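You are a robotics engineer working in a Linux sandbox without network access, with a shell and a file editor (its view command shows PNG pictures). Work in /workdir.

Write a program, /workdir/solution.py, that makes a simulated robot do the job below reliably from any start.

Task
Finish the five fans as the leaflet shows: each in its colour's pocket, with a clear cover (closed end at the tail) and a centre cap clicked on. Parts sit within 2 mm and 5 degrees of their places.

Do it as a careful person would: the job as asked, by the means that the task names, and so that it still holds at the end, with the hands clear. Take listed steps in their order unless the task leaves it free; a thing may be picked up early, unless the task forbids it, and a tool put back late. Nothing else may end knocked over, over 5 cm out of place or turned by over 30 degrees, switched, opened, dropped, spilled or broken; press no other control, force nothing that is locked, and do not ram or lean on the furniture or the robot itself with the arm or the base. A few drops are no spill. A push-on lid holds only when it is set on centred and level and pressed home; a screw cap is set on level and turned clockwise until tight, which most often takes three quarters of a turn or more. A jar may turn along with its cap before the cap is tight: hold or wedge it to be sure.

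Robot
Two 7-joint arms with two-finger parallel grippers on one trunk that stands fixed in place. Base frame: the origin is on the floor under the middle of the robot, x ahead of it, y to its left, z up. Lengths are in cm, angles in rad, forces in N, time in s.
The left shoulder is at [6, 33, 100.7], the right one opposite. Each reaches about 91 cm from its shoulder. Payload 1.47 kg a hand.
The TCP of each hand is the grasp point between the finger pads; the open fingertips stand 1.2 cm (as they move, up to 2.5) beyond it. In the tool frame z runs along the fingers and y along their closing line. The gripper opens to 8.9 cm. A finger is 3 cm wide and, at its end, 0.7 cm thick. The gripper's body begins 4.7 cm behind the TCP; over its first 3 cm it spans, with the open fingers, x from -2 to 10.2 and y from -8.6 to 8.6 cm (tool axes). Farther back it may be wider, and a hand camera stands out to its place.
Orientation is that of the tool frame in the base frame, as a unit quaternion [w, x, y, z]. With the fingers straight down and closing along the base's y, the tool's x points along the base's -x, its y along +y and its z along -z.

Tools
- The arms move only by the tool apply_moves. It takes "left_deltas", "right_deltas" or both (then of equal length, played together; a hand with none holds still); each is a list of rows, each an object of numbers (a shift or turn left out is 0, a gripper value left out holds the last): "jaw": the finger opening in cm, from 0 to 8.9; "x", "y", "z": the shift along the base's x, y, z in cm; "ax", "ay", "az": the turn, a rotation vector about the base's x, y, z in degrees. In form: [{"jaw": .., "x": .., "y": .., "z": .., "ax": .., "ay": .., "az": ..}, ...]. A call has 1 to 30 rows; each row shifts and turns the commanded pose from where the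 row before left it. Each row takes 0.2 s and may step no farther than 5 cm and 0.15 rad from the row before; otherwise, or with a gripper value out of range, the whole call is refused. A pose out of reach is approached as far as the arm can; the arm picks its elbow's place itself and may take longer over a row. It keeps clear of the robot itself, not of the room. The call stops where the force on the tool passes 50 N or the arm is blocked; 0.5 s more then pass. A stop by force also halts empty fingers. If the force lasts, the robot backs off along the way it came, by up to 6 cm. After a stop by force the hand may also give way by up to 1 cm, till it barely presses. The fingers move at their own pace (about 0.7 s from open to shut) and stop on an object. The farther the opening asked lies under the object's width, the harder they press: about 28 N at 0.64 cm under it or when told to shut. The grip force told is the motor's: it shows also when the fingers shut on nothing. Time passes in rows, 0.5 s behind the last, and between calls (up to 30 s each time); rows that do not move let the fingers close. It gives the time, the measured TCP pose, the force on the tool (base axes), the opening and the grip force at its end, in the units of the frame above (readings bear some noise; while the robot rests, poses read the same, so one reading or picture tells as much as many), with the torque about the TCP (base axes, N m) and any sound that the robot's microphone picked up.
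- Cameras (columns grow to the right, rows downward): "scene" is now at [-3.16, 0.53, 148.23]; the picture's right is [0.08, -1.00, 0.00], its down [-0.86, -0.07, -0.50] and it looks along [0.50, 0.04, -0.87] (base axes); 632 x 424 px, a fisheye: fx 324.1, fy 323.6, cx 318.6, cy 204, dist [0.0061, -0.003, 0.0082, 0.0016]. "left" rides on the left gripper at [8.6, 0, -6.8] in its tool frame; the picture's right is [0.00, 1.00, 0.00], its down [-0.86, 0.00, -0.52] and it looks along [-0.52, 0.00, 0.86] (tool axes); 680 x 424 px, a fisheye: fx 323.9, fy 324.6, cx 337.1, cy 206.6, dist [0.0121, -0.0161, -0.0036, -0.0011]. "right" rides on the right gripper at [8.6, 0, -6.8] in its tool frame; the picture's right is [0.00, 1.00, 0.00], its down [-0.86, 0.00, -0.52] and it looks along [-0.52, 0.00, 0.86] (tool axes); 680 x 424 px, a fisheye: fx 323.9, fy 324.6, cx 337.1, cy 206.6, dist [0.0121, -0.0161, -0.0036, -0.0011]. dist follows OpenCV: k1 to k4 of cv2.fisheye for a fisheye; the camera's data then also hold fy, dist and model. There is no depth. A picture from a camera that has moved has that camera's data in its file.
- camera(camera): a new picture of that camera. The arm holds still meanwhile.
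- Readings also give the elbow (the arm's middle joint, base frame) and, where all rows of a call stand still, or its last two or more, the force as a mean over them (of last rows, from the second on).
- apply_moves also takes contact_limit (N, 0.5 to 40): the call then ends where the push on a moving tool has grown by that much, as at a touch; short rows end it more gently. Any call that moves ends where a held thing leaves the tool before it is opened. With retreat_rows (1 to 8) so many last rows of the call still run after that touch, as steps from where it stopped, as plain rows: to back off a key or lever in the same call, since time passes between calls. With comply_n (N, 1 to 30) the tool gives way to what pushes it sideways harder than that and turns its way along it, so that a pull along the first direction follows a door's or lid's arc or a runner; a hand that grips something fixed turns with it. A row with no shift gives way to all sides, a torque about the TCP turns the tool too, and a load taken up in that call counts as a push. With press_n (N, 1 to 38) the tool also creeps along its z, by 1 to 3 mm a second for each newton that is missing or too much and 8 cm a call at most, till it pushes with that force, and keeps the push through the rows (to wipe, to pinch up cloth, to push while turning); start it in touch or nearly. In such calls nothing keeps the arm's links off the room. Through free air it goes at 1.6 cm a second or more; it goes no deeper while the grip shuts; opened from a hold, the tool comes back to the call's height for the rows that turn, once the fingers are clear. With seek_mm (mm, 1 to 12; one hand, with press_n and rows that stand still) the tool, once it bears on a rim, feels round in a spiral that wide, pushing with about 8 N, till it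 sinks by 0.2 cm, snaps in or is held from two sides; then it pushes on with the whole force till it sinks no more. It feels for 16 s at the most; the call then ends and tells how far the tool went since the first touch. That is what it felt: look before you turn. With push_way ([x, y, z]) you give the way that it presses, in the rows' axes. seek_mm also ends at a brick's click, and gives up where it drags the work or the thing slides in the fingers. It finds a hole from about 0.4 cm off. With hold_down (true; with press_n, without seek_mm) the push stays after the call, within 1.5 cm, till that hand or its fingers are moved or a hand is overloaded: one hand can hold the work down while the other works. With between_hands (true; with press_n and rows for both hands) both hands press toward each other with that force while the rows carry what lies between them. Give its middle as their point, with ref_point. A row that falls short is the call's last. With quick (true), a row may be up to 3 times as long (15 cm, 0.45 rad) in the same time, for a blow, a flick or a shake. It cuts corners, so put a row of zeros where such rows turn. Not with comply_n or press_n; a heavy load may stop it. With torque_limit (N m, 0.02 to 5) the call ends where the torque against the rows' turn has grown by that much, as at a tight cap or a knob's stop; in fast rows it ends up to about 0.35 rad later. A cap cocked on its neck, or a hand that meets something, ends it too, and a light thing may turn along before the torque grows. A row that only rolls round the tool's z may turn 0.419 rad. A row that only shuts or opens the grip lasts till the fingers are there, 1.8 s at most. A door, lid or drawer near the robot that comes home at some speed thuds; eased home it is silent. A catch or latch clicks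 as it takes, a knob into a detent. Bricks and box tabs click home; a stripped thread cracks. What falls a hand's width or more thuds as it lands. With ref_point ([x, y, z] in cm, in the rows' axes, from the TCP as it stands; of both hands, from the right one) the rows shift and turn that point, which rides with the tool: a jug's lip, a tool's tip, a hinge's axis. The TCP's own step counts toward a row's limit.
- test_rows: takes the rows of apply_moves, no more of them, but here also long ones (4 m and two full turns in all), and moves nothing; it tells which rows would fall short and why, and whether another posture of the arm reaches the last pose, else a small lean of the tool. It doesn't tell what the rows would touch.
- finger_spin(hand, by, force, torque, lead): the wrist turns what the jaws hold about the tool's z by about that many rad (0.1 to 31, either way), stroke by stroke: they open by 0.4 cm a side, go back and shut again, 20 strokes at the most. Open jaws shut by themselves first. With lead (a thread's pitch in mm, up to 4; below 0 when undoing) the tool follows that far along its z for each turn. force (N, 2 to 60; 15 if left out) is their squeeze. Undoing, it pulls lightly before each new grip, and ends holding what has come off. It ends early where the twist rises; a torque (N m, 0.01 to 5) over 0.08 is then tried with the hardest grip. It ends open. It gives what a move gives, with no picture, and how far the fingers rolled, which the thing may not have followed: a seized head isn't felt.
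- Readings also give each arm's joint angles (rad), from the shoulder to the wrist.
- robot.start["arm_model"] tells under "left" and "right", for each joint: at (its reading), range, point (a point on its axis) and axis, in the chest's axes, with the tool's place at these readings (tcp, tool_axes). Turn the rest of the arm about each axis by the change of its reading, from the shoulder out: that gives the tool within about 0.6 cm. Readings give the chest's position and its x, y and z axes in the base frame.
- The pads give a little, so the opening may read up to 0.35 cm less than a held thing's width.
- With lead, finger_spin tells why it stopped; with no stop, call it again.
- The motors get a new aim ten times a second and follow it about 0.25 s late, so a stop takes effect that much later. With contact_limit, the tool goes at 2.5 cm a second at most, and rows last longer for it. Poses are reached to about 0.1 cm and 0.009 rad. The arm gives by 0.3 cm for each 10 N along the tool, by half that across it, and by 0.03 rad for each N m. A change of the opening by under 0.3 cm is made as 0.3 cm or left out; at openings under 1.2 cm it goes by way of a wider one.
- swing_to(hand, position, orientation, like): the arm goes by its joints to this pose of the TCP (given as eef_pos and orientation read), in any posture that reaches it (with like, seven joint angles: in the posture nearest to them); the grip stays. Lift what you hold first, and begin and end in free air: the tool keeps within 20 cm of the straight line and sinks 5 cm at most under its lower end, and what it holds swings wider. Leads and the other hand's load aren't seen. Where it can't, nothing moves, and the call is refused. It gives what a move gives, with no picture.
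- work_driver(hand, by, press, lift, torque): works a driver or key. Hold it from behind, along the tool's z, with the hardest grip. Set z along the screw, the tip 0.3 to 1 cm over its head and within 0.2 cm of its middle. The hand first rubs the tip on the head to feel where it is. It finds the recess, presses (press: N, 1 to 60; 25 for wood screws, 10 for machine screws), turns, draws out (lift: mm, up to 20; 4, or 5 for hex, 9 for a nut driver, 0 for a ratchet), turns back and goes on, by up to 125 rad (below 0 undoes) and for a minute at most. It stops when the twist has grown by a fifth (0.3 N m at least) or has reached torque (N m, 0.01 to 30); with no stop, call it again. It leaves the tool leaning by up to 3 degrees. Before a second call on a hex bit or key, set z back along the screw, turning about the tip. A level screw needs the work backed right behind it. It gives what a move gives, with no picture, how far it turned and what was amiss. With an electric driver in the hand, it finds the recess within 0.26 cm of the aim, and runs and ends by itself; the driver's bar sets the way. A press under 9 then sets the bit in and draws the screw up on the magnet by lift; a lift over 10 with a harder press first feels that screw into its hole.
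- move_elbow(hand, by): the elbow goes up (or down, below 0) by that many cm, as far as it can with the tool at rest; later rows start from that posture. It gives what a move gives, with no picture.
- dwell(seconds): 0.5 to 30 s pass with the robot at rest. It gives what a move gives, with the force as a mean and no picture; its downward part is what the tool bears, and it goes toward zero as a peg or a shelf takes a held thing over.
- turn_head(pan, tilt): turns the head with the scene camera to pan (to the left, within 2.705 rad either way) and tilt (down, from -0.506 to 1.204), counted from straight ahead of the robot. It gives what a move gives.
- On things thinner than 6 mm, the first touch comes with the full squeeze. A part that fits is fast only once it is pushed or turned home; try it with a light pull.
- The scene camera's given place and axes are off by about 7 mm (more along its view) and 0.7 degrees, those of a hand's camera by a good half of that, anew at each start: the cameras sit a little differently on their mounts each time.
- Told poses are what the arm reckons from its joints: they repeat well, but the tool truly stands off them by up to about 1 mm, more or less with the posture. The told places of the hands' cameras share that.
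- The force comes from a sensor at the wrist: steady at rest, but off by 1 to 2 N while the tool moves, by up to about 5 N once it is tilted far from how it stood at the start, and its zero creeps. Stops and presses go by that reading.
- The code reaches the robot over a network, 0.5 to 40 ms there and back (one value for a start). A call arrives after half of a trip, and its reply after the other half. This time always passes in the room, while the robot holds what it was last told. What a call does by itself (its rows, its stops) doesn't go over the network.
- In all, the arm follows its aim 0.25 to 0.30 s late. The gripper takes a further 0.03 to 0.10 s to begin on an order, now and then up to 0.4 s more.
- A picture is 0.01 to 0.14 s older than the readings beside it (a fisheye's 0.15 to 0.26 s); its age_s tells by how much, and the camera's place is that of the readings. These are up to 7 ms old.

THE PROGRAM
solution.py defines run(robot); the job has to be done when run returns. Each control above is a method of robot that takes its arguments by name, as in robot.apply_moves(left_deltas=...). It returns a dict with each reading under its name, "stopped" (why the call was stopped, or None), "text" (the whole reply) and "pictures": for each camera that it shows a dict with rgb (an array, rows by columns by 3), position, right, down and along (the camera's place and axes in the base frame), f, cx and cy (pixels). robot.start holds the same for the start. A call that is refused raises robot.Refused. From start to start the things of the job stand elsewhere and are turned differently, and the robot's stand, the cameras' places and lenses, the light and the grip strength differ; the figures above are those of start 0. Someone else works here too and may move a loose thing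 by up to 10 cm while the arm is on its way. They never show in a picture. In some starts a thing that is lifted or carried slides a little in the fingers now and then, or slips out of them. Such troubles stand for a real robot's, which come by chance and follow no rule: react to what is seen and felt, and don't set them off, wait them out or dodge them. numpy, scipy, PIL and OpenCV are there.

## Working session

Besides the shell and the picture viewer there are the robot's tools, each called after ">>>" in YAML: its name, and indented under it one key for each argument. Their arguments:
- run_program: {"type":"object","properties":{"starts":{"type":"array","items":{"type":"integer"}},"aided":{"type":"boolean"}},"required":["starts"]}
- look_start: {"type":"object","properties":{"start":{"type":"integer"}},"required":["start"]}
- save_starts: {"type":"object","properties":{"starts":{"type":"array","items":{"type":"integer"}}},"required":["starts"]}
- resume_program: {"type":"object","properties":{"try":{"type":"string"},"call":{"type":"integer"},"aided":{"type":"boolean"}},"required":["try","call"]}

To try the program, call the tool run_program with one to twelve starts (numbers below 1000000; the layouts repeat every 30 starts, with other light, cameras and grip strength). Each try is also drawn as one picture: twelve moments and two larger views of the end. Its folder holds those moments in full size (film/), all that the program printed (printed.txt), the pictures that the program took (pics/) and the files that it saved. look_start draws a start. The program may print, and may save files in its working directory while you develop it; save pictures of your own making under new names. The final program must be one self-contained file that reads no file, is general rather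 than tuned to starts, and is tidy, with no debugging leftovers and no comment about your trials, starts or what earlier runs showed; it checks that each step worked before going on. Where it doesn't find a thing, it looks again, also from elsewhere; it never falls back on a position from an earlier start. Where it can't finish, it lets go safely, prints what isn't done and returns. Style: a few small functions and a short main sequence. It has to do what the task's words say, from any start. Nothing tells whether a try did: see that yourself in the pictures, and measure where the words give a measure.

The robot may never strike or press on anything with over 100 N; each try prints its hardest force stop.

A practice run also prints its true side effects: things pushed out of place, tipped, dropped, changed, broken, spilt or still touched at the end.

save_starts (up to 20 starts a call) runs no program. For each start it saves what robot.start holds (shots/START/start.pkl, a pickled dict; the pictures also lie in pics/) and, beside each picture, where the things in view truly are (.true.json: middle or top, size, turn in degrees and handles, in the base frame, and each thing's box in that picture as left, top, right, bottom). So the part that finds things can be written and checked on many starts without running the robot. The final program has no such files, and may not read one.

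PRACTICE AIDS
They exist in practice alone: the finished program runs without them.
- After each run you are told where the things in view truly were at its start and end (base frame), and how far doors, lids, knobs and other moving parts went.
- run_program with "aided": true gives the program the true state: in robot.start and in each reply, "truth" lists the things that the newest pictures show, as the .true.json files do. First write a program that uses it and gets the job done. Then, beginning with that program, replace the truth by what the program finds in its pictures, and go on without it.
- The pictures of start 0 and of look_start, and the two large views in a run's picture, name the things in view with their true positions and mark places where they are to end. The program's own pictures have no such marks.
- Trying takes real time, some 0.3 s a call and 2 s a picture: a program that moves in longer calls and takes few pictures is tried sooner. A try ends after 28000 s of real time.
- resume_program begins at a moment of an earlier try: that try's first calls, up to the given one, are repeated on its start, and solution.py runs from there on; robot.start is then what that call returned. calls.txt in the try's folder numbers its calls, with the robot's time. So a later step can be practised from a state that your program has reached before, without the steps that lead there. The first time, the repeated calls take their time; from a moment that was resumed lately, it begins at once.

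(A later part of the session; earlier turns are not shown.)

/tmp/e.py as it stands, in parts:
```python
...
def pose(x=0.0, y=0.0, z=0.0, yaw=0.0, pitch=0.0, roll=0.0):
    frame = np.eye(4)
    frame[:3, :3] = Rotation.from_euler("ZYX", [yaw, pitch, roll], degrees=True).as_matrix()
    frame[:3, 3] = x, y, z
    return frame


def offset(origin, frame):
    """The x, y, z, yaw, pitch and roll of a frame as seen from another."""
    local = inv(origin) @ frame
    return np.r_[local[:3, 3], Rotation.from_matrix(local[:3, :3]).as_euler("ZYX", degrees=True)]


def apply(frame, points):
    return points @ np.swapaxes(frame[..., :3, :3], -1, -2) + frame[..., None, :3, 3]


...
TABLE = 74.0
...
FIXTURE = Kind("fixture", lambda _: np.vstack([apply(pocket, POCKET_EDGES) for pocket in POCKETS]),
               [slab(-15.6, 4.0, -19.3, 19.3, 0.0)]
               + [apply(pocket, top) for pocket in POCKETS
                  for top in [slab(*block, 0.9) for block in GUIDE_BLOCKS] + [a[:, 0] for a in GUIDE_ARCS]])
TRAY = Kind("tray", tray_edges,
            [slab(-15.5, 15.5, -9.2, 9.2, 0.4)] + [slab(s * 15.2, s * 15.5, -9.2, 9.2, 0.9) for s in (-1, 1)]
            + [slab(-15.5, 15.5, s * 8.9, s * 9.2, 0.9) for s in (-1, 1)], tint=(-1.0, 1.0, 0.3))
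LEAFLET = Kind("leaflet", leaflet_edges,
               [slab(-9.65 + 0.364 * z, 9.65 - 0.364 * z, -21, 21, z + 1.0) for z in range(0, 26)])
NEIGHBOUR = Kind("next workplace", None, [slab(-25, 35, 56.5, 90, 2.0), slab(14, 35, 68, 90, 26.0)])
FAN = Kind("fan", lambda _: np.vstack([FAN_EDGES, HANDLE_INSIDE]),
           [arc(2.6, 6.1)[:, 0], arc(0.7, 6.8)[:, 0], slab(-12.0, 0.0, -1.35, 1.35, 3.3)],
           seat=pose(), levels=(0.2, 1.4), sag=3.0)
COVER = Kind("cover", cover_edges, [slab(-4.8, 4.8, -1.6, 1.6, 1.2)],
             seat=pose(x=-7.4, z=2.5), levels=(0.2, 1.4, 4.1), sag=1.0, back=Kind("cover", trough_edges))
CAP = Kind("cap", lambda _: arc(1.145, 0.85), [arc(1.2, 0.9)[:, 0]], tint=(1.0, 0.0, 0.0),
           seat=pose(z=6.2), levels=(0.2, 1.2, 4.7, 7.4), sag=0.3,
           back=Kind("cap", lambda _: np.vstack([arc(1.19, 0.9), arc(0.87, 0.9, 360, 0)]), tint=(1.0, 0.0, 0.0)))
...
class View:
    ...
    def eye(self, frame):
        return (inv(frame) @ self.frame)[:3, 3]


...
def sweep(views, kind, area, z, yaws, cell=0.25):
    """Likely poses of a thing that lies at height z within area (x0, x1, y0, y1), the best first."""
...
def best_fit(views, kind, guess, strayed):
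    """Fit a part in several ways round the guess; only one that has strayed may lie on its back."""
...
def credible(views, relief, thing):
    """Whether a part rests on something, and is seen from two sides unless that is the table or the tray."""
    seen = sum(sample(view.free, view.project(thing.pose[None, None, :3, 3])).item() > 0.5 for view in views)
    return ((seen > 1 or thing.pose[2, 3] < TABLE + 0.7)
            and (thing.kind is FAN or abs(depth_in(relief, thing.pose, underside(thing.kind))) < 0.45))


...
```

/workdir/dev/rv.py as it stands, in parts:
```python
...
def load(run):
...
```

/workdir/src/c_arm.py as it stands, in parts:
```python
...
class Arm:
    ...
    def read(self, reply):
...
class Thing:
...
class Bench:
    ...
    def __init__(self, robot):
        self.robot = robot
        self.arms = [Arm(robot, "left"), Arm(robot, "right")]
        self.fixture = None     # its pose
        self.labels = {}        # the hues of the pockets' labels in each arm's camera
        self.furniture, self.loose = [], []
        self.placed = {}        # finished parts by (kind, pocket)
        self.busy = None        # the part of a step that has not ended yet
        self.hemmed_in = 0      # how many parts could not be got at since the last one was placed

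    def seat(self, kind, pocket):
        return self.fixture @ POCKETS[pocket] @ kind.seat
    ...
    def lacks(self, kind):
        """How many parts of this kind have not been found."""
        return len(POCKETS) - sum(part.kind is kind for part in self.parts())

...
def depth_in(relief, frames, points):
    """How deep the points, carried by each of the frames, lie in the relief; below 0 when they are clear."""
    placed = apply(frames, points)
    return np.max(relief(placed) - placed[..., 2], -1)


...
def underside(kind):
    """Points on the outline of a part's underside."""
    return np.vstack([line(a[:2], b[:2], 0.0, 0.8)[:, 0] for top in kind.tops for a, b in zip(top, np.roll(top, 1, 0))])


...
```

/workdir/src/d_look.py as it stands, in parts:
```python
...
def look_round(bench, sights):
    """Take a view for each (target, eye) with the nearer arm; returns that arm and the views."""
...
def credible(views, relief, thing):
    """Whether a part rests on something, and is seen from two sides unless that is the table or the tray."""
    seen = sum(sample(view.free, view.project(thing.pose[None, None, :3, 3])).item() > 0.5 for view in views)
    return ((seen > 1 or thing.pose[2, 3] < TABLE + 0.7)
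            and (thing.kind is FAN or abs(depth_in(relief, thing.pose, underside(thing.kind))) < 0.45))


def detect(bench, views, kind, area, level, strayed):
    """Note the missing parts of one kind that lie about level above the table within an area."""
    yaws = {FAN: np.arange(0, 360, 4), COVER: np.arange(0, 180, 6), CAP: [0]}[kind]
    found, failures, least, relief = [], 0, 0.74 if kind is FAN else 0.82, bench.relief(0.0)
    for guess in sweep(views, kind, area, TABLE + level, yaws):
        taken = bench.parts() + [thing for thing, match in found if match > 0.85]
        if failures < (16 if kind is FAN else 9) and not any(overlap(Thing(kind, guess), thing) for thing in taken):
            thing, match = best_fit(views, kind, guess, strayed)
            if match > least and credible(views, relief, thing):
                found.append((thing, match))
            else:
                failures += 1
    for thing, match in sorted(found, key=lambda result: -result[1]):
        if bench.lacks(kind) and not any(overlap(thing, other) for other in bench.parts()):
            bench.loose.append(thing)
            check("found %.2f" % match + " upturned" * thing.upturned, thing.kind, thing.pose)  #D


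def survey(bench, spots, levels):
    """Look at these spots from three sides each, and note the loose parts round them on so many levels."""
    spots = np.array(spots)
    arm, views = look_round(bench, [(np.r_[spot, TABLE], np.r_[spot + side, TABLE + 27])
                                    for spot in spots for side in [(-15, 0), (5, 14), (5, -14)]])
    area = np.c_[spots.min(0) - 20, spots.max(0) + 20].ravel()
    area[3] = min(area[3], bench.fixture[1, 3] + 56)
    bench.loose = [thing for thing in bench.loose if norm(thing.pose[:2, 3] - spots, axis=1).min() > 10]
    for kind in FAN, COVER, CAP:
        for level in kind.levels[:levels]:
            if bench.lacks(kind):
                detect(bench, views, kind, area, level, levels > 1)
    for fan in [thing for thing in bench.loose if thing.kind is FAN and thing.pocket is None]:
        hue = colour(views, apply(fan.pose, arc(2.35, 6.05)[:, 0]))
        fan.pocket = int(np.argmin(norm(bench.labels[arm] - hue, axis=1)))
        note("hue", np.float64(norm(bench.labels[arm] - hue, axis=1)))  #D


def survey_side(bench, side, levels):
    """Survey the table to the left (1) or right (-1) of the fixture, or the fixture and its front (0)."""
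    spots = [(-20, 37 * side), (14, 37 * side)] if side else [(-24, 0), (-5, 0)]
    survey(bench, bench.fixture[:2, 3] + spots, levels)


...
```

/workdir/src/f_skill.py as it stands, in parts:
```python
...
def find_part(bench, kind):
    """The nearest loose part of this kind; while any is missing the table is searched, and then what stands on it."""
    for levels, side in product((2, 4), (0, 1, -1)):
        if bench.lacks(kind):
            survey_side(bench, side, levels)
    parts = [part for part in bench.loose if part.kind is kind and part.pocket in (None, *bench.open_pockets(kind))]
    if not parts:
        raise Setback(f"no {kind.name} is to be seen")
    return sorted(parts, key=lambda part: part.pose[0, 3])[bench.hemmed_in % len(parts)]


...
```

```bash
cd /workdir && cat dev/rv.py && cat dev/t10.py && ls dev runs | head -120 && cat runs/027_start79/notes.txt | cut -c1-200 | head -120
```

```text
# load the views of a run: V[call] = View
import sys,pickle,json,glob,os
exec(open('/workdir/solution.py').read()); _S['log']=sys.stdout
from PIL import Image
def load(run):
    D=pickle.load(open(f'/workdir/runs/{run}/dbg.pkl','rb')); V={}; TR={}
    fs=sorted(f for f in glob.glob(f'/workdir/runs/{run}/pics/*.png') if 'scene' not in f and not os.path.basename(f).startswith('000'))
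    assert len(fs)==len(D['views']),(len(fs),len(D['views']))
    class L(dict):
        def __missing__(s,c):
            f,(call,name,mount,tool,jaw,truth)=idx[c]
            p=json.load(open(f[:-4]+'.json')); p['rgb']=np.array(Image.open(f).convert('RGB')); v=View(p,mount,tool,jaw); v.tool=tool; v.truth=truth; v.file=f; v.fix=D.get('fix',{}).get(c,np.eye(4)); s[c]=v; return v
    idx={r[0]:(f,r) for f,r in zip(fs,D['views'])}
    V=L(); V.calls=list(idx); return V,D['fits']
def draw(v,things=(),scale=1):
    im=cv2.resize(np.uint8(v.rgb)[...,::-1].copy(),None,fx=scale,fy=scale,interpolation=cv2.INTER_CUBIC)
    for k,T in things:
        for p in v.project(apply(T,k.edges(v.eye(T))[:,0])): cv2.circle(im,np.int32(np.round((p+.5)*scale-.5)).tolist(),1,(0,0,255),-1)
    return im
def mont(ims,path,cols=2):
    while len(ims)%cols: ims=ims+[ims[0]*0]
    cv2.imwrite(path,np.vstack([np.hstack(ims[i:i+cols]) for i in range(0,len(ims),cols)]))
exec(open('dev/rv.py').read())
out={}
for run in sys.argv[1:]:
    V,F=load(run)
    for kinds,first in(((FAN,),'fan'),((COVER,CAP),'cover')):
        c0=min(c for c,tag,k,T,g in F if k==first); vs=[V[c] for c in V.calls if c<=c0][-6:]
        for v in vs: v.frame=v.fix@v.frame
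        for kind in kinds:
            seen={}
            for v in vs:
                for k,T,t in map(_tpose,v.truth):
                    if k is kind: seen[tuple(t['centre'])]=T
            seen=[T for T in seen.values() if T[1,3]<62]
            if not seen: continue
            m=np.mean([T[:2,3] for T in seen],0); area=[28,98,m[1]-20,m[1]+20]
            gs=sweep(vs,kind,area,74.2,{FAN: np.arange(0, 360, 4), COVER: np.arange(0, 180, 6), CAP: [0]}[kind])[:16]
            for T in seen: out.setdefault((kind.name,'up',1),[]).append(fit(vs,kind,T)[1])
            for g in gs:
              for nm,kk in(('up',kind),('back',kind.back)):
                if not kk: continue
                P,mm=max([fit(vs,kk,g,s) for s in(LYING,PROPPED)],key=lambda r:r[1])
                if not any(apart(P,T)<1.5 and (kind is not FAN or P[:3,0]@T[:3,0]>.95) for T in seen): out.setdefault((kind.name,nm,0),[]).append(mm)
for k in sorted(out): a=np.sort(out[k]); print(k,len(a),a[:6] if k[2] else a[::-1][:8])
dev:
ba.py
base.py
cam.py
collect010.py
diag.py
edge.py
fitfan.py
fitjig.py
fix0.pkl
grip.py
head.py
lay.py
mkexp.sh
mont.py
o1.py
o2.py
plantest.py
r1.py
resume.py
rv.py
show.py
slips.py
start0.pkl
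t1.py
t10.py
t2.py
t3.py
t4.py
t5.py
t6.py
t7.py
t8.py
t9.py
t_ik.py
tab.py
turn2.py
turntest.py
u1.py
u2.py
u3.py
vis.py

runs:
002_start1
004_start0
005_start0
006_start0
007_start0
008_start0
009_start0
010_start1
010_start12
010_start15
010_start17
010_start20
010_start26
010_start28
010_start3
010_start7
010_start8
011_start0
012_start0
013_start0
014_start0
015_start0
016_start0
017_start0
018_start0
019_start0
019_start13
019_start3
019_start7
020_start7
021_start31
021_start37
021_start41
021_start56
022_start31
023_start31
023_start37
023_start40
023_start41
023_start46
023_start52
023_start54
023_start56
024_start37
025_start40
026_start40
027_start62
027_start64
027_start65
027_start66
027_start68
027_start69
027_start72
027_start74
027_start75
027_start77
027_start78
027_start79
[5 9] fixture [69.14, 1.91, 75.01, -0.33, -0.01, -0.0] 0.98
[23 27] calibrated 6 [-0.18, -0.28, -0.4, -0.15, -0.13, 0.13] [68.38, 2.01, 75.04, 0.19] [-0.16, -0.02, 0.16, 0.08, 0.04, -0.03, 0.04] 0.96
[43 49] calibrated 6 [0.14, 0.24, 1.25, 0.03, -0.36, -0.35] [68.32, 1.94, 75.0, -0.06] [0.0, 0.01, 0.0, -0.03, -0.02, 0.04, 0.04] 0.96
[43 49] leaflet [90.98, 1.97, 74.0, -0.03, 0.0, 0.0] 0.84
[43 49] tray [66.3, -30.32, 73.96, -0.06, 0.0, 0.01] 0.94
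[61 69] found 1.00 cover [66.31, -28.12, 74.41, 90.97, 0.01, -0.0] true [0.02, 0.01, -0.01, 0.03]
[61 69] found 1.00 cover [54.3, -28.14, 74.47, 92.97, -0.13, -0.02] true [0.04, 0.0, -0.07, 0.03]
[61 69] found 1.00 cover [60.32, -28.13, 74.43, 87.9, -0.06, 0.01] true [0.03, 0.02, -0.03, 0.1]
[61 69] found 1.00 cover [91.72, -28.07, 74.09, 76.41, -0.11, 0.01] true [-0.01, -0.09, -0.09, -0.41]
[61 69] found 0.99 cover [72.32, -28.22, 74.42, -94.2, 1.01, 3.98] true [-0.12, -0.03, -0.02, -179.73]
[61 69] found 1.00 cap [64.28, -41.47, 74.02, 0.07, 0.01, 0.0] true [0.02, -0.03, -0.07]
[61 69] found 1.00 cap [74.39, -47.22, 74.0, 0.12, 0.01, -0.04] true [0.01, 0.02, -0.05]
[61 69] found 1.00 cap [60.32, -36.26, 74.4, 0.11, -0.01, 0.01] true [-0.02, 0.06, -0.05]
[61 69] found 1.00 cap [59.05, -48.26, 74.02, 0.08, -0.0, -0.03] true [-0.05, 0.06, -0.07]
[80 94] found 0.98 fan [78.05, 47.88, 74.05, 7.54, -0.12, -0.04] true [-0.08, 0.01, -0.05, -0.54]
[80 94] found 0.98 fan [57.36, 35.46, 73.93, 1.65, -0.23, 0.05] true [-0.07, -0.1, 0.07, 0.35]
[80 94] found 0.96 fan [87.87, 36.39, 74.05, 8.0, -0.21, -0.08] true [-0.12, -0.02, -0.05, -0.0]
[80 94] found 0.95 fan [70.81, 26.88, 74.06, -177.89, -0.16, -0.0] true [0.11, 0.04, -0.06, -0.11]
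[80 94] found 0.95 fan [59.2, 27.38, 73.92, 16.37, -0.22, 0.06] true [-0.11, -0.06, 0.08, -0.37]
[80 94] hue [0.27, 0.36, 0.25, 0.27, 0.01]
[80 94] hue [0.31, 0.41, 0.54, 0.03, 0.3]
[80 94] hue [0.01, 0.6, 0.45, 0.29, 0.26]
[80 94] hue [0.46, 0.48, 0.01, 0.52, 0.25]
[80 94] hue [0.58, 0.02, 0.46, 0.38, 0.35]
[80 94] PLAN fan left [57.36, 35.46, 73.99, 1.65] -> [68.32, -5.56, 75.0, -0.06, 0.0] [-5.72, 0.0, 3.77, 0.0, -10.0, -0.0]
[84 105] refit 0.98 fan [0.04, -0.1, 0.0, -0.02, 0.09, -0.0] true [-0.11, 0.0, 0.01, 0.37]
[85 109] down 0.04
[87 110] refit 0.86 fan [-0.02, -0.0, 0.02, 0.04, 0.01, 0.0] true [-0.09, 0.01, -0.01, 0.33]
[88 110] down -0.06
[89 112] closed 2.72 -0.04 0.05
[98 121] refit 0.96 fan [-0.09, -0.03, 0.0, 0.2, 0.79, 0.01] true [-0.01, 0.0, -0.01, -0.43]
[98 121] refit 0.76 fixture [0.03, 0.04, 0.06, 0.16, 0.01, 0.02] 
[100 128] fan at [-0.01, -0.09, 0.44, -0.23, -0.0, 0.25]
[101 139] fan at [-0.07, -0.14, 0.0, -0.92, -0.35, 0.2]
[105 142] refit 0.93 fan [-0.05, -0.06, -0.05, -0.29, -0.01, 0.31] true [-0.02, 0.08, -0.02, 0.19]
[105 142] PLACED fan 3
[105 142] PLAN fan left [59.2, 27.38, 73.99, 16.37] -> [68.33, 9.44, 75.0, -0.06, 0.0] [-5.72, 0.0, 3.77, 0.0, -10.0, -0.0]
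[110 147] refit 0.99 fan [-0.03, -0.07, 0.01, -0.06, 0.11, -0.0] true [-0.07, 0.01, -0.0, -0.3]
[111 150] down -0.05
[113 151] refit 0.85 fan [-0.01, -0.05, 0.03, -0.0, 0.02, 0.01] true [-0.06, 0.07, -0.03, -0.3]
[114 152] down 0.02
[115 153] closed 2.72 0.03 0.03
[116 154]    >> swing_to stopped (left hand): the held thing left the tool; the commanded pose is now the measured one []
[116 154] SETBACK the part slipped out of the fingers
[128 167] found 0.96 fan [58.81, 27.07, 74.01, 15.28, -0.03, 0.06] true [-0.08, -0.04, -0.01, -0.28]
[128 167] hue [0.62, 0.02, 0.49, 0.41, 0.39]
[128 167] PLAN fan left [58.81, 27.07, 74.01, 15.28] -> [68.33, 9.44, 75.0, -0.06, 0.0] [-5.72, 0.0, 3.77, 0.0, -10.0, -0.0]
[132 176] refit 0.98 fan [0.01, -0.02, -0.01, -0.18, 0.03, 0.0] true [-0.09, -0.02, -0.0, -0.09]
[133 179] down -0.05
[135 180] refit 0.84 fan [-0.0, -0.02, 0.03, 0.01, 0.01, 0.0] true [-0.08, -0.0, -0.03, -0.1]
[136 181] down 0.03
[137 182] closed 2.69 0.00 -0.03
[142 187] refit 0.97 fan [-0.03, -0.06, -0.03, 0.19, 0.62, 0.02] true [0.02, -0.01, 0.01, -0.41]
[142 187] refit 0.65 fixture [0.1, 0.05, 0.05, 0.14, -0.0, 0.02] 
[144 194] fan at [0.01, -0.0, 0.03, 0.03, 0.3, 0.35]
[148 197] refit 0.94 fan [0.02, 0.04, -0.04, 0.05, -0.02, 0.04] true [-0.04, -0.02, -0.01, -0.13]
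[148 197] PLACED fan 1
[148 197] PLAN fan left [70.81, 26.88, 74.06, -177.89] -> [68.67, 30.61, 74.0, -45.06, 0.0] [-5.28, -0.0, 3.77, 180.0, -10.0, -0.0]
[153 203] refit 0.99 fan [0.02, 0.0, 0.01, -0.1, 0.03, -0.01] true [0.09, 0.04, -0.07, -0.01]
[154 206] down -0.04
[156 208] refit 0.92 fan [-0.01, 0.03, -0.01, 0.13, -0.01, -0.0] true [0.1, 0.01, -0.07, -0.13]
[157 208] down 0.02
[158 209] closed 2.72 -0.01 -0.02
[166 225] PLAN fan left [68.67, 30.61, 74.0, -45.06] -> [68.32, 1.94, 75.0, -0.06, 0.0] [-5.72, 0.0, 3.77, 0.0, -10.0, -0.0]
[172 233] refit 0.98 fan [0.05, 0.05, -0.0, 0.15, 0.02, -0.0] true [0.01, -0.04, 0.0, -0.09]
[173 236] down 0.01
[175 237] refit 0.89 fan [-0.01, -0.05, 0.01, -0.04, 0.04, 0.01] true [0.03, 0.0, -0.01, -0.05]
[176 238] down 0.03
[177 239] closed 2.72 0.01 -0.03
[186 251] refit 0.96 fan [-0.01, -0.05, -0.01, 0.21, 0.31, 0.02] true [-0.0, 0.09, 0.01, -0.2]
[186 251] refit 0.57 fixture [0.06, 0.05, 0.05, 0.15, 0.01, 0.02] 
[188 258] fan at [-0.08, -0.09, -0.03, 0.03, 0.32, 0.36]
[192 261] refit 0.93 fan [-0.01, -0.07, -0.04, -0.05, -0.01, 0.24] true [-0.07, -0.02, -0.01, -0.04]
[192 261] PLACED fan 2
[192 261] PLAN fan left [78.05, 47.88, 74.05, 7.54] -> [68.31, -13.06, 75.0, -0.06, 0.0] [-5.72, 0.0, 3.77, 0.0, -10.0, -0.0]
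[198 266] refit 0.99 fan [0.01, 0.01, -0.02, -0.14, 0.04, 0.02] true [-0.09, -0.01, -0.03, -0.4]
[199 270] down -0.03
[201 271] refit 0.84 fan [-0.01, -0.03, -0.01, -0.05, 0.01, 0.0] true [-0.09, 0.03, -0.02, -0.35]
[202 271] down 0.00
[203 272] closed 2.69 0.06 -0.01
[214 285] refit 0.92 fan [-0.07, -0.03, -0.49, 0.18, 2.9, 0.0] true [0.08, 0.06, 0.32, -0.18] tilt 4
[214 285] refit 0.50 fixture [-0.0, 0.01, 0.07, 0.07, 0.02, 0.01] 
[216 292] fan at [0.05, -0.09, -0.03, 0.04, -0.44, -0.11]
[220 295] refit 0.93 fan [0.03, -0.03, -0.06, 0.0, -0.04, 0.2] true [-0.05, -0.02, -0.01, -0.02]
[220 295] PLACED fan 4
[220 295] PLAN fan left [87.87, 36.39, 74.05, 8.0] -> [68.34, 16.94, 75.0, -0.06, 0.0] [-6.01, 0.0, 3.91, -0.0, -20.0, -0.0]
[227 303] refit 0.97 fan [-0.02, -0.06, -0.0, -0.07, 0.1, 0.04] true [-0.1, 0.04, -0.05, 0.07]
[228 307] down -0.01
[230 308] refit 0.94 fan [-0.01, -0.0, -0.02, -0.12, 0.01, -0.0] true [-0.09, 0.04, -0.03, 0.18]
[231 308] down 0.02
[232 309] closed 2.72 -0.00 -0.03
[238 316] refit 0.97 fan [-0.09, -0.02, -0.05, 0.35, 0.5, -0.01] true [-0.04, -0.05, -0.02, -0.59]
[238 316] refit 0.48 fixture [0.14, -0.0, 0.02, 0.01, 0.01, 0.0] 
[240 322] fan at [0.01, -0.07, 0.62, -0.23, -0.24, -0.25]
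[241 325] fan at [-0.12, -0.03, 0.0, 0.31, 0.45, 0.12]
[245 328] refit 0.96 fan [-0.08, -0.04, -0.03, 0.08, 0.22, 0.2] true [-0.1, 0.01, 0.01, -0.03]
[245 328] PLACED fan 0
[251 336]    >> unlike [-0.28, -0.02, -0.0, 2.47, 0.0, 0.52, -0.0] [-0.02, -0.02, -0.26, 2.48, -0.01, 0.52, 0.01]
[253 336] refit 1.00 cover [0.07, 0.01, 0.01, -0.11, -0.0, -0.01] true [-0.03, -0.01, -0.08, 0.13]
[253 336] wall 1 0.77 [18.51, 0.59, 17.88] 191.82 179.03 521.45 -0.04
[253 336] wall -1 0.79 [-18.93, 0.58, 17.88] 190.06 344.70 523.81 0.46
[253 336] ends cover [54.29, -28.07, 74.48, 92.87, -0.13, -0.03] true [-0.03, -0.01, -0.08, 0.13]
[253 336] PLAN cover right [54.29, -28.07, 74.48, 92.87] -> [60.94, 16.95, 77.5, -0.06, 0.0] [-0.12, 0.0, 3.13, -0.0, -20.0, -0.0]
[257 343] refit 0.95 cover [-0.09, -0.02, -0.04, 0.23, -0.07, 0.0] true [0.07, 0.02, -0.04, -0.09]
[258 345] down 0.02
[260 346] refit 1.00 cover [-0.0, -0.03, 0.08, -0.1, -0.01, 0.0] true [0.07, 0.04, -0.12, 0.0]
[261 347] down -0.07
[262 348] closed 3.25 0.04 0.07
[273 363] refit 0.96 cover [0.04, -0.08, 0.02, -0.22, -0.03, 0.01] true [-0.01, 0.12, -0.1, 0.33]
[273 363] refit 0.95 fan [-0.04, -0.11, -0.08, 0.0, -0.0, 0.0] true [0.01, 0.07, 0.07, 0.06]
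[275 368] lower [0, 0] 0.06 [0.09, -0.04, 0.3, 0.09, -0.01, -0.14]
[276 370] level 0.15 [-0.31, 0.02, 0.25, 0.08, 0.97, 0.08]
[278 374] press 15 False [60.59, 17.05, 80.69]
[283 382] touch [0.0, 0.02, 0.16, 0.0, 0.0, 0.0]
[284 384] press 22 False [61.51, 16.89, 81.53]
[285 385]    >> apply_moves None ['heard: snap']
[285 385] press 30 True [61.53, 16.88, 81.42]
[286 386] PLACED cover 0
[295 396] refit 1.00 cover [0.05, 0.02, 0.04, -0.02, -0.0, -0.01] true [-0.02, -0.0, -0.07, 0.13]
[295 396] wall 1 0.77 [18.52, 0.54, 17.83] 175.81 171.52 508.99 -0.01
```

```bash
cd /workdir && grep -n "found\|SETBACK" runs/027_start79/notes.txt | cut -c1-200 | sed -n 15,70p; cat > dev/t11.py <<'EOF'
exec(open('dev/rv.py').read())
# replay the first right-side survey of a run; list every candidate that passes the match threshold
run=sys.argv[1]
V,F=load(run)
import re
txt=open(f'runs/{run}/notes.txt').read()
def vec(tag): return eval(re.search(tag+r' (\[.*?\])',txt).group(1))
fx=eval(re.findall(r'calibrated \d+ \[.*?\] (\[.*?\])',txt)[-1])
class B(Bench):
    def __init__(s):
        s.fixture=pose(*fx); s.loose=[]; s.placed={}
        s.furniture=[Thing(FIXTURE,s.fixture),Thing(NEIGHBOUR,s.fixture),Thing(LEAFLET,pose(*vec('leaflet'))),Thing(TRAY,pose(*vec('tray')))]
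b=B()
c0=min(c for c,tag,k,T,g in F if k=='cover'); vs=[V[c] for c in V.calls if c<=c0][-6:]
for v in vs: v.frame=v.fix@v.frame
relief=b.relief(0.0)
for kind in COVER,CAP:
    m=b.fixture[:2,3]+[(-20,-37),(14,-37)]; area=np.c_[m.min(0)-20,m.max(0)+20].ravel()
    for g in sweep(vs,kind,area,74.2,{COVER: np.arange(0, 180, 6), CAP: [0]}[kind])[:14]:
        t,match=best_fit(vs,kind,g,False)
        if match>0.7:
            pts=apply(t.pose,underside(kind)); d=relief(pts)-pts[:,2]
            print(kind.name,offset(np.eye(4),t.pose),round(match,2),credible(vs,relief,t),'depth max/min/centre',d.max().round(2),d.min().round(2),(relief(t.pose[None,:3,3])-t.pose[2,3]).round(2))
EOF
timeout 500 python3 dev/t11.py 027_start79; timeout 500 python3 dev/t11.py 027_start78
```

```text
44:[116 154] SETBACK the part slipped out of the fingers
45:[128 167] found 0.96 fan [58.81, 27.07, 74.01, 15.28, -0.03, 0.06] true [-0.08, -0.04, -0.01, -0.28]
194:[456 615] SETBACK the cover is not where it should be
195:[467 626] found 1.00 cover [42.45, -13.98, 74.0, 20.26, -0.02, -0.0] true [-0.05, -0.0, 0.0, -0.26]
254:[1057 1372] found 0.82 cap [98.45, -36.49, 73.69, -0.01, -4.98, -0.0] true [-19.75, -4.21, 1.98]
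268:[1085 1411] SETBACK no hand can fetch the cap at [ 98. -36.]
269:[1155 1496] found 0.85 cap [98.46, -36.73, 73.7, 0.0, -6.1, 3.56] true [-19.72, -3.82, 2.6]
270:[1155 1496] SETBACK no hand can fetch the cap at [ 98. -37.]
271:[1280 1651] SETBACK no cap is to be seen
272:[1396 1799] SETBACK no cap is to be seen
273:[1512 1940] SETBACK no cap is to be seen
274:[1628 2083] SETBACK no cap is to be seen
275:[1744 2226] SETBACK no cap is to be seen
276:[1860 2372] SETBACK no cap is to be seen
277:[1976 2515] SETBACK no cap is to be seen
278:[2092 2657] SETBACK no cap is to be seen
279:[2208 2803] SETBACK no cap is to be seen
280:[2324 2947] SETBACK no cap is to be seen
cover [ 72.32 -28.22  74.42 -94.22   1.02   4.05] 0.99 True depth max/min/centre 0.13 -0.25 [-0.06]
cover [ 66.31 -28.12  74.41  90.96   0.01  -0.  ] 1.0 True depth max/min/centre -0.04 -0.04 [-0.04]
cover [ 54.3  -28.14  74.47  92.97  -0.13  -0.02] 1.0 True depth max/min/centre -0.1 -0.12 [-0.11]
cover [ 60.32 -28.13  74.43  87.9   -0.06   0.01] 1.0 True depth max/min/centre -0.06 -0.07 [-0.07]
cover [ 91.72 -28.07  74.09  76.41  -0.11   0.01] 1.0 True depth max/min/centre -0.08 -0.1 [-0.09]
cap [ 64.28 -41.47  74.02   0.07   0.01   0.  ] 1.0 True depth max/min/centre -0.02 -0.02 [-0.02]
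cap [ 74.39 -47.22  74.     0.11   0.01  -0.04] 1.0 True depth max/min/centre -0.0 -0.0 [-0.]
cap [ 60.32 -36.26  74.4    0.11  -0.01   0.01] 1.0 True depth max/min/centre -0.03 -0.03 [-0.03]
cap [ 78.57 -40.7   74.03   0.14  -0.    -0.01] 1.0 False depth max/min/centre 0.83 -0.03 [-0.03]
cap [ 59.05 -48.26  74.02   0.09  -0.    -0.03] 1.0 True depth max/min/centre -0.02 -0.02 [-0.02]
cover [ 46.34 -22.72  74.43  95.13  -0.15   0.  ] 1.0 True depth max/min/centre -0.04 -0.07 [-0.05]
cover [ 71.5  -19.91  74.38 -87.12   0.1   -0.  ] 1.0 False depth max/min/centre 0.49 -0.01 [-0.]
cover [ 64.33 -22.17  74.42 -91.96   0.11   0.01] 1.0 True depth max/min/centre -0.04 -0.06 [-0.05]
cover [ 52.32 -22.51  74.4   90.26  -0.19  -0.01] 0.96 True depth max/min/centre -0.01 -0.05 [-0.03]
cover [ 58.33 -22.31  74.4   93.3   -0.06   0.02] 1.0 True depth max/min/centre -0.02 -0.03 [-0.03]
cap [ 61.94 -43.39  74.     0.05   0.01  -0.  ] 1.0 True depth max/min/centre 0.0 0.0 [0.]
cap [ 67.91 -42.36  74.04   0.12   0.03  -0.03] 1.0 True depth max/min/centre -0.04 -0.04 [-0.04]
cap [ 29.94 -25.54  73.93   0.09   0.04  -0.  ] 1.0 True depth max/min/centre 0.07 0.07 [0.07]
cap [ 62.17 -30.9   74.37   0.06   0.03   0.01] 1.0 True depth max/min/centre 0.0 0.0 [0.]
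cap [ 57.3  -35.03  73.98   0.14   0.    -0.01] 1.0 True depth max/min/centre 0.02 0.02 [0.02]
```

```bash
cd /workdir && for k in cap cover fan; do echo $k; grep -h "found .* $k" runs/02[3-7]*/notes.txt | sed 's/^\[[^]]*\] //' | sort | head -12 | cut -c1-160; done; grep -c "" runs/027*/notes.txt; grep -H SETBACK runs/027*/notes.txt | grep -v start79 | cut -c1-160
```

```text
cap
found 0.78 cap [61.36, 4.21, 81.81, -0.01, 0.01, 0.0] 
found 0.79 cap [42.21, 3.92, 74.05, 0.13, 0.0, -0.0] 
found 0.79 cap [68.99, -4.2, 74.42, 0.04, -7.26, -1.47] 
found 0.79 cap [95.3, -49.27, 74.23, -0.0, 0.0, 0.0] true [-12.11, 13.57, -0.29]
found 0.81 cap [63.36, 52.34, 82.28, 0.03, -1.96, 2.74] 
found 0.82 cap [98.45, -36.49, 73.69, -0.01, -4.98, -0.0] true [-19.75, -4.21, 1.98]
found 0.83 cap [42.33, 3.9, 74.2, 0.11, 0.03, 0.02] 
found 0.83 cap [50.22, -7.53, 74.06, 0.08, 5.28, -0.51] true [0.08, 0.13, 0.0] tilt 180
found 0.85 cap [98.46, -36.73, 73.7, 0.0, -6.1, 3.56] true [-19.72, -3.82, 2.6]
found 0.86 cap [63.33, 52.36, 82.24, 0.12, -1.66, 3.45] 
found 0.88 cap [43.52, 4.41, 74.1, 0.07, 5.15, 1.3] 
found 0.90 cap [42.22, 3.91, 74.04, 0.15, 0.0, 0.01] 
cover
found 0.80 cover [42.16, -5.98, 74.25, 0.23, 0.03, -0.01] 
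found 0.81 cover [49.51, 6.53, 74.84, 89.93, 0.06, 0.01] true [-2.03, -6.39, 2.66, -89.93]
found 0.84 cover [43.17, -6.02, 74.23, 179.38, 0.12, 0.0] true [-0.03, 0.08, -0.23, 0.62] tilt 180
found 0.84 cover [80.59, -18.58, 74.41, 94.02, -0.05, -0.02] true [-0.12, -0.0, -0.0, -0.02]
found 0.85 cover [43.2, -6.02, 74.21, 179.43, 0.11, 0.01] true [-0.01, 0.08, -0.21, 0.57] tilt 180
found 0.85 cover [57.3, -9.49, 78.07, 90.29, 0.12, 0.01] true [11.47, -3.66, -0.55, -90.29]
found 0.86 cover [42.21, 9.93, 74.01, 179.48, 0.02, -0.01] true [0.01, -0.07, -0.01, 179.52]
found 0.86 cover [72.21, -33.21, 74.35, 85.87, -0.05, -0.02] true [0.12, -0.08, 0.05, 0.13]
found 0.87 cover [43.18, -6.01, 74.24, 179.37, 0.11, 0.01] true [-0.02, 0.09, -0.24, 0.63] tilt 180
found 0.87 cover [60.7, -13.48, 78.08, -178.9, 0.0, -0.0] true [-0.5, -15.47, -0.58, 178.9]
found 0.87 upturned cover [47.07, -27.15, 74.5, 98.89, 4.78, -0.01] true [0.05, -0.04, 0.01, -179.89] tilt 174
found 0.88 upturned cover [47.07, -27.15, 74.51, 98.81, 4.76, -0.25] true [0.05, -0.03, -0.01, -179.83] tilt 174
fan
found 0.73 fan [76.7, 32.72, 74.03, -2.94, -0.26, -0.02] true [-0.11, 0.02, -0.03, -0.06]
found 0.74 fan [57.58, 40.14, 73.96, -2.81, -0.17, 0.1] true [-0.08, -0.09, 0.04, -0.19]
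found 0.76 fan [79.03, 53.38, 74.05, 21.91, -0.08, 0.01] true [-0.08, 0.01, -0.05, 0.09]
found 0.76 fan [79.05, 53.38, 74.05, 22.1, -0.05, 0.04] true [-0.09, 0.02, -0.05, -0.1]
found 0.77 fan [78.4, 40.72, 74.0, -2.43, -0.2, 0.0] true [-0.1, 0.02, -0.0, 0.43]
found 0.78 fan [78.38, 40.72, 74.03, -2.35, -0.18, 0.01] true [-0.08, 0.01, -0.03, 0.35]
found 0.78 fan [79.04, 53.38, 74.07, 21.99, -0.08, 0.07] true [-0.08, 0.01, -0.07, 0.01]
found 0.79 fan [78.38, 40.71, 74.03, -2.45, -0.19, 0.0] true [-0.09, 0.02, -0.03, 0.45]
found 0.79 fan [78.4, 40.71, 74.03, -2.36, -0.18, 0.03] true [-0.1, 0.02, -0.03, 0.36]
found 0.79 fan [79.03, 53.37, 74.06, 22.01, -0.07, 0.04] true [-0.07, 0.02, -0.06, -0.01]
found 0.79 fan [79.05, 53.38, 74.06, 21.98, -0.03, 0.01] true [-0.1, 0.02, -0.06, 0.02]
found 0.79 fan [79.05, 53.39, 74.08, 22.15, -0.17, 0.07] true [-0.09, 0.0, -0.08, -0.15]
runs/027_start62/notes.txt:243
runs/027_start64/notes.txt:263
runs/027_start65/notes.txt:259
runs/027_start66/notes.txt:286
runs/027_start68/notes.txt:256
runs/027_start69/notes.txt:276
runs/027_start72/notes.txt:258
runs/027_start74/notes.txt:251
runs/027_start75/notes.txt:255
runs/027_start77/notes.txt:260
runs/027_start78/notes.txt:282
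runs/027_start79/notes.txt:281
runs/027_start64/notes.txt:[441 642] SETBACK the fingers did not close on the cap
runs/027_start65/notes.txt:[181 253] SETBACK the fan is not where it should be
runs/027_start66/notes.txt:[159 212] SETBACK the part slipped out of the fingers
runs/027_start66/notes.txt:[297 404] SETBACK the cover does not lie down
runs/027_start68/notes.txt:[101 135] SETBACK the part slipped out of the fingers
runs/027_start69/notes.txt:[171 238] SETBACK the part slipped out of the fingers
runs/027_start69/notes.txt:[220 309] SETBACK the part slipped out of the fingers
runs/027_start69/notes.txt:[548 766] SETBACK the part slipped out of the fingers
runs/027_start78/notes.txt:[166 223] SETBACK the part slipped out of the fingers
runs/027_start78/notes.txt:[718 991] SETBACK the cover is not where it should be
```

```bash
cd /workdir && for k in cap cover fan; do echo $k; grep -H "found .* $k" runs/027*/notes.txt | sed 's/^runs.027_//; s/.notes.txt:\[[^]]*\] / /' | sort -k3,3 | head -10 | cut -c1-160; done; sed -n '/\[7[01][0-9] /,/\[74[0-9] /p' runs/027_start78/notes.txt | cut -c1-180; sed -n '/\[17[0-9] /,/\[20[0-9] /p' runs/027_start65/notes.txt | cut -c1-180
```

```text
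cap
start79 found 0.82 cap [98.45, -36.49, 73.69, -0.01, -4.98, -0.0] true [-19.75, -4.21, 1.98]
start79 found 0.85 cap [98.46, -36.73, 73.7, 0.0, -6.1, 3.56] true [-19.72, -3.82, 2.6]
start62 found 0.99 cap [82.59, -34.63, 73.98, 0.03, -0.01, 0.01] true [0.01, 0.03, -0.03]
start68 found 0.99 cap [60.41, -47.25, 74.41, 0.04, -0.01, 0.02] true [-0.01, 0.05, -0.06]
start77 found 0.99 cap [64.51, -48.32, 73.98, 0.07, 0.01, 0.01] true [-0.01, 0.02, -0.03]
start62 found 1.00 cap [36.96, -42.2, 73.97, 0.03, 0.01, -0.0] true [0.04, 0.0, -0.02]
start62 found 1.00 cap [43.55, -47.79, 73.97, 0.1, 0.02, -0.02] true [0.05, -0.01, -0.02]
start62 found 1.00 cap [61.27, -41.22, 74.34, -0.01, 0.01, 0.01] true [0.03, 0.02, 0.01]
start62 found 1.00 cap [67.28, -41.21, 74.34, -0.02, 0.0, 0.0] true [0.02, 0.01, 0.01]
start64 found 1.00 cap [40.6, -35.19, 74.01, 0.04, 0.01, 0.01] true [0.0, -0.11, -0.06]
cover
start62 found 0.91 cover [67.27, -33.07, 74.36, 85.93, -0.02, -0.03] true [-0.02, -0.04, 0.04, 0.07]
start68 found 0.92 cover [67.31, -38.11, 74.41, 85.78, -0.09, -0.03] true [0.01, 0.01, -0.01, 0.22]
start64 found 0.94 cover [67.22, -28.02, 74.31, 86.23, -0.02, -0.02] true [-0.08, -0.08, 0.09, -0.23]
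start77 found 0.95 cover [72.35, -33.17, 74.44, 85.62, -0.06, -0.01] true [0.06, 0.05, -0.04, 0.38]
start65 found 0.96 cover [66.04, -21.66, 74.4, 87.36, -0.08, -0.02] true [0.06, -0.06, 0.0, 0.64]
start78 found 0.96 cover [52.32, -22.51, 74.4, 90.26, -0.19, -0.01] true [0.01, 0.02, -0.0, -0.26]
start64 found 0.97 cover [61.25, -28.02, 74.36, 90.79, 0.04, -0.02] true [-0.08, -0.05, 0.04, 0.21]
start65 found 0.98 cover [60.0, -21.84, 74.5, -87.04, -0.01, -0.02] true [-0.14, -5.9, -0.11, 177.04]
start68 found 0.98 cover [49.32, -38.17, 74.45, -86.83, 0.11, -0.0] true [-0.08, -0.02, -0.05, 179.83]
start68 found 0.98 cover [61.31, -38.09, 74.41, 91.07, -0.16, -0.01] true [-0.01, 0.01, -0.01, -0.07]
fan
start64 found 0.89 fan [61.28, 46.79, 74.01, 3.06, -0.01, -0.02] true [0.02, 0.06, -0.01, -0.06]
start72 found 0.89 fan [75.93, 27.87, 74.05, -1.05, -0.43, -0.06] true [-0.13, -0.06, -0.05, 0.05]
start74 found 0.89 fan [76.36, 31.97, 74.02, -2.05, -0.08, -0.02] true [-0.06, -0.04, -0.02, 0.05]
start78 found 0.89 fan [76.98, 42.53, 73.98, -1.73, -0.14, -0.05] true [0.11, 0.01, 0.02, -0.27]
start78 found 0.89 fan [79.22, 29.3, 74.01, -14.18, -0.14, -0.01] true [0.03, 0.08, -0.01, 0.18]
start64 found 0.90 fan [58.58, 37.74, 74.0, -5.56, -0.05, 0.15] true [-0.0, 0.05, -0.0, 0.56]
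start65 found 0.90 fan [57.47, 32.68, 73.99, -1.8, -0.06, -0.04] true [0.03, -0.05, 0.01, -0.2]
start65 found 0.90 fan [81.29, 32.03, 73.98, -2.15, -0.05, -0.01] true [0.01, -0.09, 0.02, 0.15]
start78 found 0.90 fan [56.98, 32.44, 74.03, -2.98, -0.06, 0.03] true [0.01, 0.01, -0.03, -0.02]
start64 found 0.91 fan [49.44, 26.37, 74.02, 22.76, -0.18, 0.09] true [-0.02, -0.02, -0.02, 0.24]
[711 982] refit 0.98 cover [0.05, -0.0, 0.04, -0.17, -0.0, -0.0] true [-0.03, 0.03, -0.04, -0.13]
[711 982] wall 1 0.74 [18.85, -0.07, 18.93] 184.42 181.90 554.23 -0.01
[711 982] wall -1 0.75 [-18.96, -0.07, 18.96] 182.04 374.76 521.72 0.57
[711 982] ends cover [58.33, -22.27, 74.44, 93.13, -0.06, 0.02] true [-0.03, 0.03, -0.04, -0.13]
[711 982] PLAN cover right [58.33, -22.27, 74.44, 93.13] -> [56.0, 6.92, 77.5, 0.0, 0.0] [-0.39, 0.0, 2.99, 0.0, -10.0, -0.0]
[715 987] refit 0.96 cover [-0.05, -0.06, -0.02, -0.12, -0.06, 0.0] true [0.02, 0.09, -0.02, -0.01]
[716 990] down -0.14
[718 991] refit 0.02 cover [-0.0, -0.11, -0.0, -0.08, 0.0, 0.0] true [0.01, -5.8, -0.02, -4.93]
[718 991] SETBACK the cover is not where it should be
[731 1004] found 1.00 cover [52.36, -24.39, 74.39, 96.68, 0.01, 0.0] true [-0.01, 0.07, 0.01, 0.32]
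[731 1004] found 1.00 cover [64.31, -22.04, 74.42, 88.15, -0.0, -0.01] true [0.04, 0.01, -0.02, -0.15]
[731 1004] found 1.00 cover [71.49, -19.91, 74.43, -87.13, 0.03, 0.01] true [-0.12, -0.08, -0.03, 0.13]
[731 1004] found 1.00 cap [62.16, -30.84, 74.4, 0.13, -0.01, -0.02] true [-0.06, 0.04, -0.05]
[740 1017] side 0.95 cover [52.35, -24.42, 74.42, 96.67, -0.11, 0.0] true [0.03, 0.05, -0.02, 0.33]
[171 237] fan at [0.02, -0.06, 0.6, -0.15, -0.5, -0.32]
[172 245] fan at [-0.06, 0.13, -0.21, 1.04, 1.45, 0.16]
[176 249] refit 0.94 fan [-0.0, 0.09, -0.09, 0.77, 0.04, 0.03] true [0.11, -0.11, 0.09, -0.66]
[176 249] PLACED fan 0
[176 249] PLAN fan left [86.65, 55.48, 74.02, 20.98] -> [68.29, -8.16, 74.99, -0.11, 0.0] [-6.01, 0.0, 3.91, -0.0, -20.0, -0.0]
[181 253] refit 0.16 fan [-0.0, -0.43, 0.01, 1.63, 0.0, -0.0] true [7.51, -0.41, -0.02, -1.61]
[181 253] SETBACK the fan is not where it should be
[193 266] found 0.99 fan [93.82, 57.61, 73.97, 20.74, -0.09, 0.03] true [0.06, -0.05, 0.03, 0.26]
[193 266] hue [0.27, 0.38, 0.26, 0.27, 0.01]
[193 266] PLAN fan left [93.82, 57.61, 74.0, 20.74] -> [70.08, 38.84, 74.0, -0.11, 0.0] [-6.25, 0.0, 3.92, -0.0, -40.0, -0.0]
[197 275] refit 0.91 fan [0.04, -0.03, -0.04, 0.11, 0.03, 0.01] true [0.02, -0.03, 0.04, 0.15]
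[198 279] down 0.02
[200 280] refit 0.95 fan [0.01, -0.02, -0.02, -0.02, 0.01, 0.01] true [0.01, -0.0, 0.07, 0.17]
```

```bash
cd /workdir && python3 - <<'EOF'
import re
p='src/d_look.py'; s=open(p).read()
s=s.replace('''    return ((seen > 1 or thing.pose[2, 3] < TABLE + 0.7)
            and (thing.kind is FAN or abs(depth_in(relief, thing.pose, underside(thing.kind))) < 0.45))
''','''    outline = apply(thing.pose, underside(thing.kind))
    rests = np.abs(np.percentile(relief(outline) - outline[:, 2], (50, 100))).min() < 0.45
    return (seen > 1 or thing.pose[2, 3] < TABLE + 0.7) and (rests or thing.kind is FAN)
''')
s=s.replace('''    found, failures, least, relief = [], 0, 0.74 if kind is FAN else 0.82, bench.relief(0.0)
''','''    least = {FAN: 0.74, COVER: 0.82, CAP: 0.87}[kind]
    found, failures, relief = [], 0, bench.relief(0.0)
''')
s=s.replace('''    spots = np.array(spots)
    arm, views = look_round(bench, [(np.r_[spot, TABLE], np.r_[spot + side, TABLE + 27])
                                    for spot in spots for side in [(-15, 0), (5, 14), (5, -14)]])
''','''    spots = np.array(spots)
    eyes = apply(pose(yaw=(0, 40, -40)[bench.searches % 3]), np.array([(-15, 0, 27), (5, 14, 27), (5, -14, 27)]))
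    arm, views = look_round(bench, [(np.r_[spot, TABLE], np.r_[spot, TABLE] + eye) for spot in spots for eye in eyes])
''')
open(p,'w').write(s)
p='src/c_arm.py'; s=open(p).read()
s=s.replace('''        self.hemmed_in = 0      # how many parts could not be got at since the last one was placed
''','''        self.hemmed_in = 0      # how many parts could not be got at since the last one was placed
        self.searches = 0       # how often the whole table has been searched; each search looks from other sides
''')
open(p,'w').write(s)
p='src/f_skill.py'; s=open(p).read()
s=s.replace('''    for levels, side in product((2, 4), (0, 1, -1)):
        if bench.lacks(kind):
            survey_side(bench, side, levels)
''','''    for levels, side in product((2, 4), (0, 1, -1)):
        if bench.lacks(kind):
            bench.searches += side == 0
            survey_side(bench, side, levels)
''')
open(p,'w').write(s)
EOF
./build.sh; grep -n "searches\|hemmed" dev/*.py | head; timeout 500 python3 dev/t11.py 027_start79 | grep -v " True "; timeout 500 python3 dev/t11.py 027_start78 | grep -v " True "; grep -n "found" runs/023_start{31,37,40}/notes.txt | grep -v "found \(0.9[5-9]\|1.00\)" | grep -v " fan " | cut -c1-170
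```

```text
1283 solution.py
runs/023_start31/notes.txt:10:[63 74] found 0.84 cover [80.59, -18.58, 74.41, 94.02, -0.05, -0.02] true [-0.12, -0.0, -0.0, -0.02]
runs/023_start31/notes.txt:180:[423 568] found 0.90 cover [80.07, -18.2, 74.42, 77.99, -0.07, -0.02] true [-0.1, -0.05, -0.02, 0.01]
runs/023_start31/notes.txt:199:[474 636] found 0.81 cover [49.51, 6.53, 74.84, 89.93, 0.06, 0.01] true [-2.03, -6.39, 2.66, -89.93]
runs/023_start31/notes.txt:266:[629 842] found 0.92 cap [43.53, 4.19, 74.07, 0.15, 0.03, 0.0] 
runs/023_start31/notes.txt:267:[629 842] found 0.79 cap [68.99, -4.2, 74.42, 0.04, -7.26, -1.47] 
runs/023_start31/notes.txt:276:[694 924] found 0.93 cap [63.31, -3.15, 80.5, 0.04, -0.01, -0.01] 
runs/023_start31/notes.txt:278:[705 940] found 0.88 cap [43.52, 4.41, 74.1, 0.07, 5.15, 1.3] 
runs/023_start31/notes.txt:296:[761 1006] found 0.78 cap [61.36, 4.21, 81.81, -0.01, 0.01, 0.0] 
runs/023_start31/notes.txt:301:[778 1029] found 0.83 cap [42.33, 3.9, 74.2, 0.11, 0.03, 0.02] 
runs/023_start31/notes.txt:307:[802 1062] found 0.90 cap [42.22, 3.91, 74.04, 0.15, 0.0, 0.01] 
runs/023_start31/notes.txt:311:[823 1090] found 0.79 cap [42.21, 3.92, 74.05, 0.13, 0.0, -0.0] 
runs/023_start37/notes.txt:10:[60 70] found 0.91 cover [72.28, -28.15, 74.41, -94.15, 0.16, 0.02] true [-0.06, 0.01, -0.01, -179.85]
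runs/023_start37/notes.txt:159:[401 578] found 0.86 cover [42.21, 9.93, 74.01, 179.48, 0.02, -0.01] true [0.01, -0.07, -0.01, 179.52]
runs/023_start37/notes.txt:209:[502 710] found 0.87 cover [60.7, -13.48, 78.08, -178.9, 0.0, -0.0] true [-0.5, -15.47, -0.58, 178.9]
runs/023_start37/notes.txt:210:[502 710] found 0.85 cover [57.3, -9.49, 78.07, 90.29, 0.12, 0.01] true [11.47, -3.66, -0.55, -90.29]
runs/023_start37/notes.txt:239:[586 807] found 0.87 cover [43.18, -6.01, 74.24, 179.37, 0.11, 0.01] true [-0.02, 0.09, -0.24, 0.63] tilt 180
runs/023_start37/notes.txt:247:[612 843] found 0.84 cover [43.17, -6.02, 74.23, 179.38, 0.12, 0.0] true [-0.03, 0.08, -0.23, 0.62] tilt 180
runs/023_start37/notes.txt:255:[638 876] found 0.85 cover [43.2, -6.02, 74.21, 179.43, 0.11, 0.01] true [-0.01, 0.08, -0.21, 0.57] tilt 180
runs/023_start37/notes.txt:263:[661 905] found 0.90 cover [43.22, -6.04, 74.24, -0.59, -1.37, -1.26] true [-0.03, -0.05, -0.24, -179.38] tilt 180
runs/023_start37/notes.txt:278:[699 955] found 0.80 cover [42.16, -5.98, 74.25, 0.23, 0.03, -0.01] 
runs/023_start40/notes.txt:9:[61 69] found 0.92 cover [60.2, -33.13, 74.42, 88.0, -0.09, 0.02] true [0.04, -0.1, -0.02, -0.0]
runs/023_start40/notes.txt:10:[61 69] found 0.86 cover [72.21, -33.21, 74.35, 85.87, -0.05, -0.02] true [0.12, -0.08, 0.05, 0.13]
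runs/023_start40/notes.txt:282:[667 886] found 0.83 cap [50.22, -7.53, 74.06, 0.08, 5.28, -0.51] true [0.08, 0.13, 0.0] tilt 180
runs/023_start40/notes.txt:319:[863 1116] found 0.81 cap [63.36, 52.34, 82.28, 0.03, -1.96, 2.74] 
runs/023_start40/notes.txt:323:[916 1175] found 0.86 cap [63.33, 52.36, 82.24, 0.12, -1.66, 3.45] 
```

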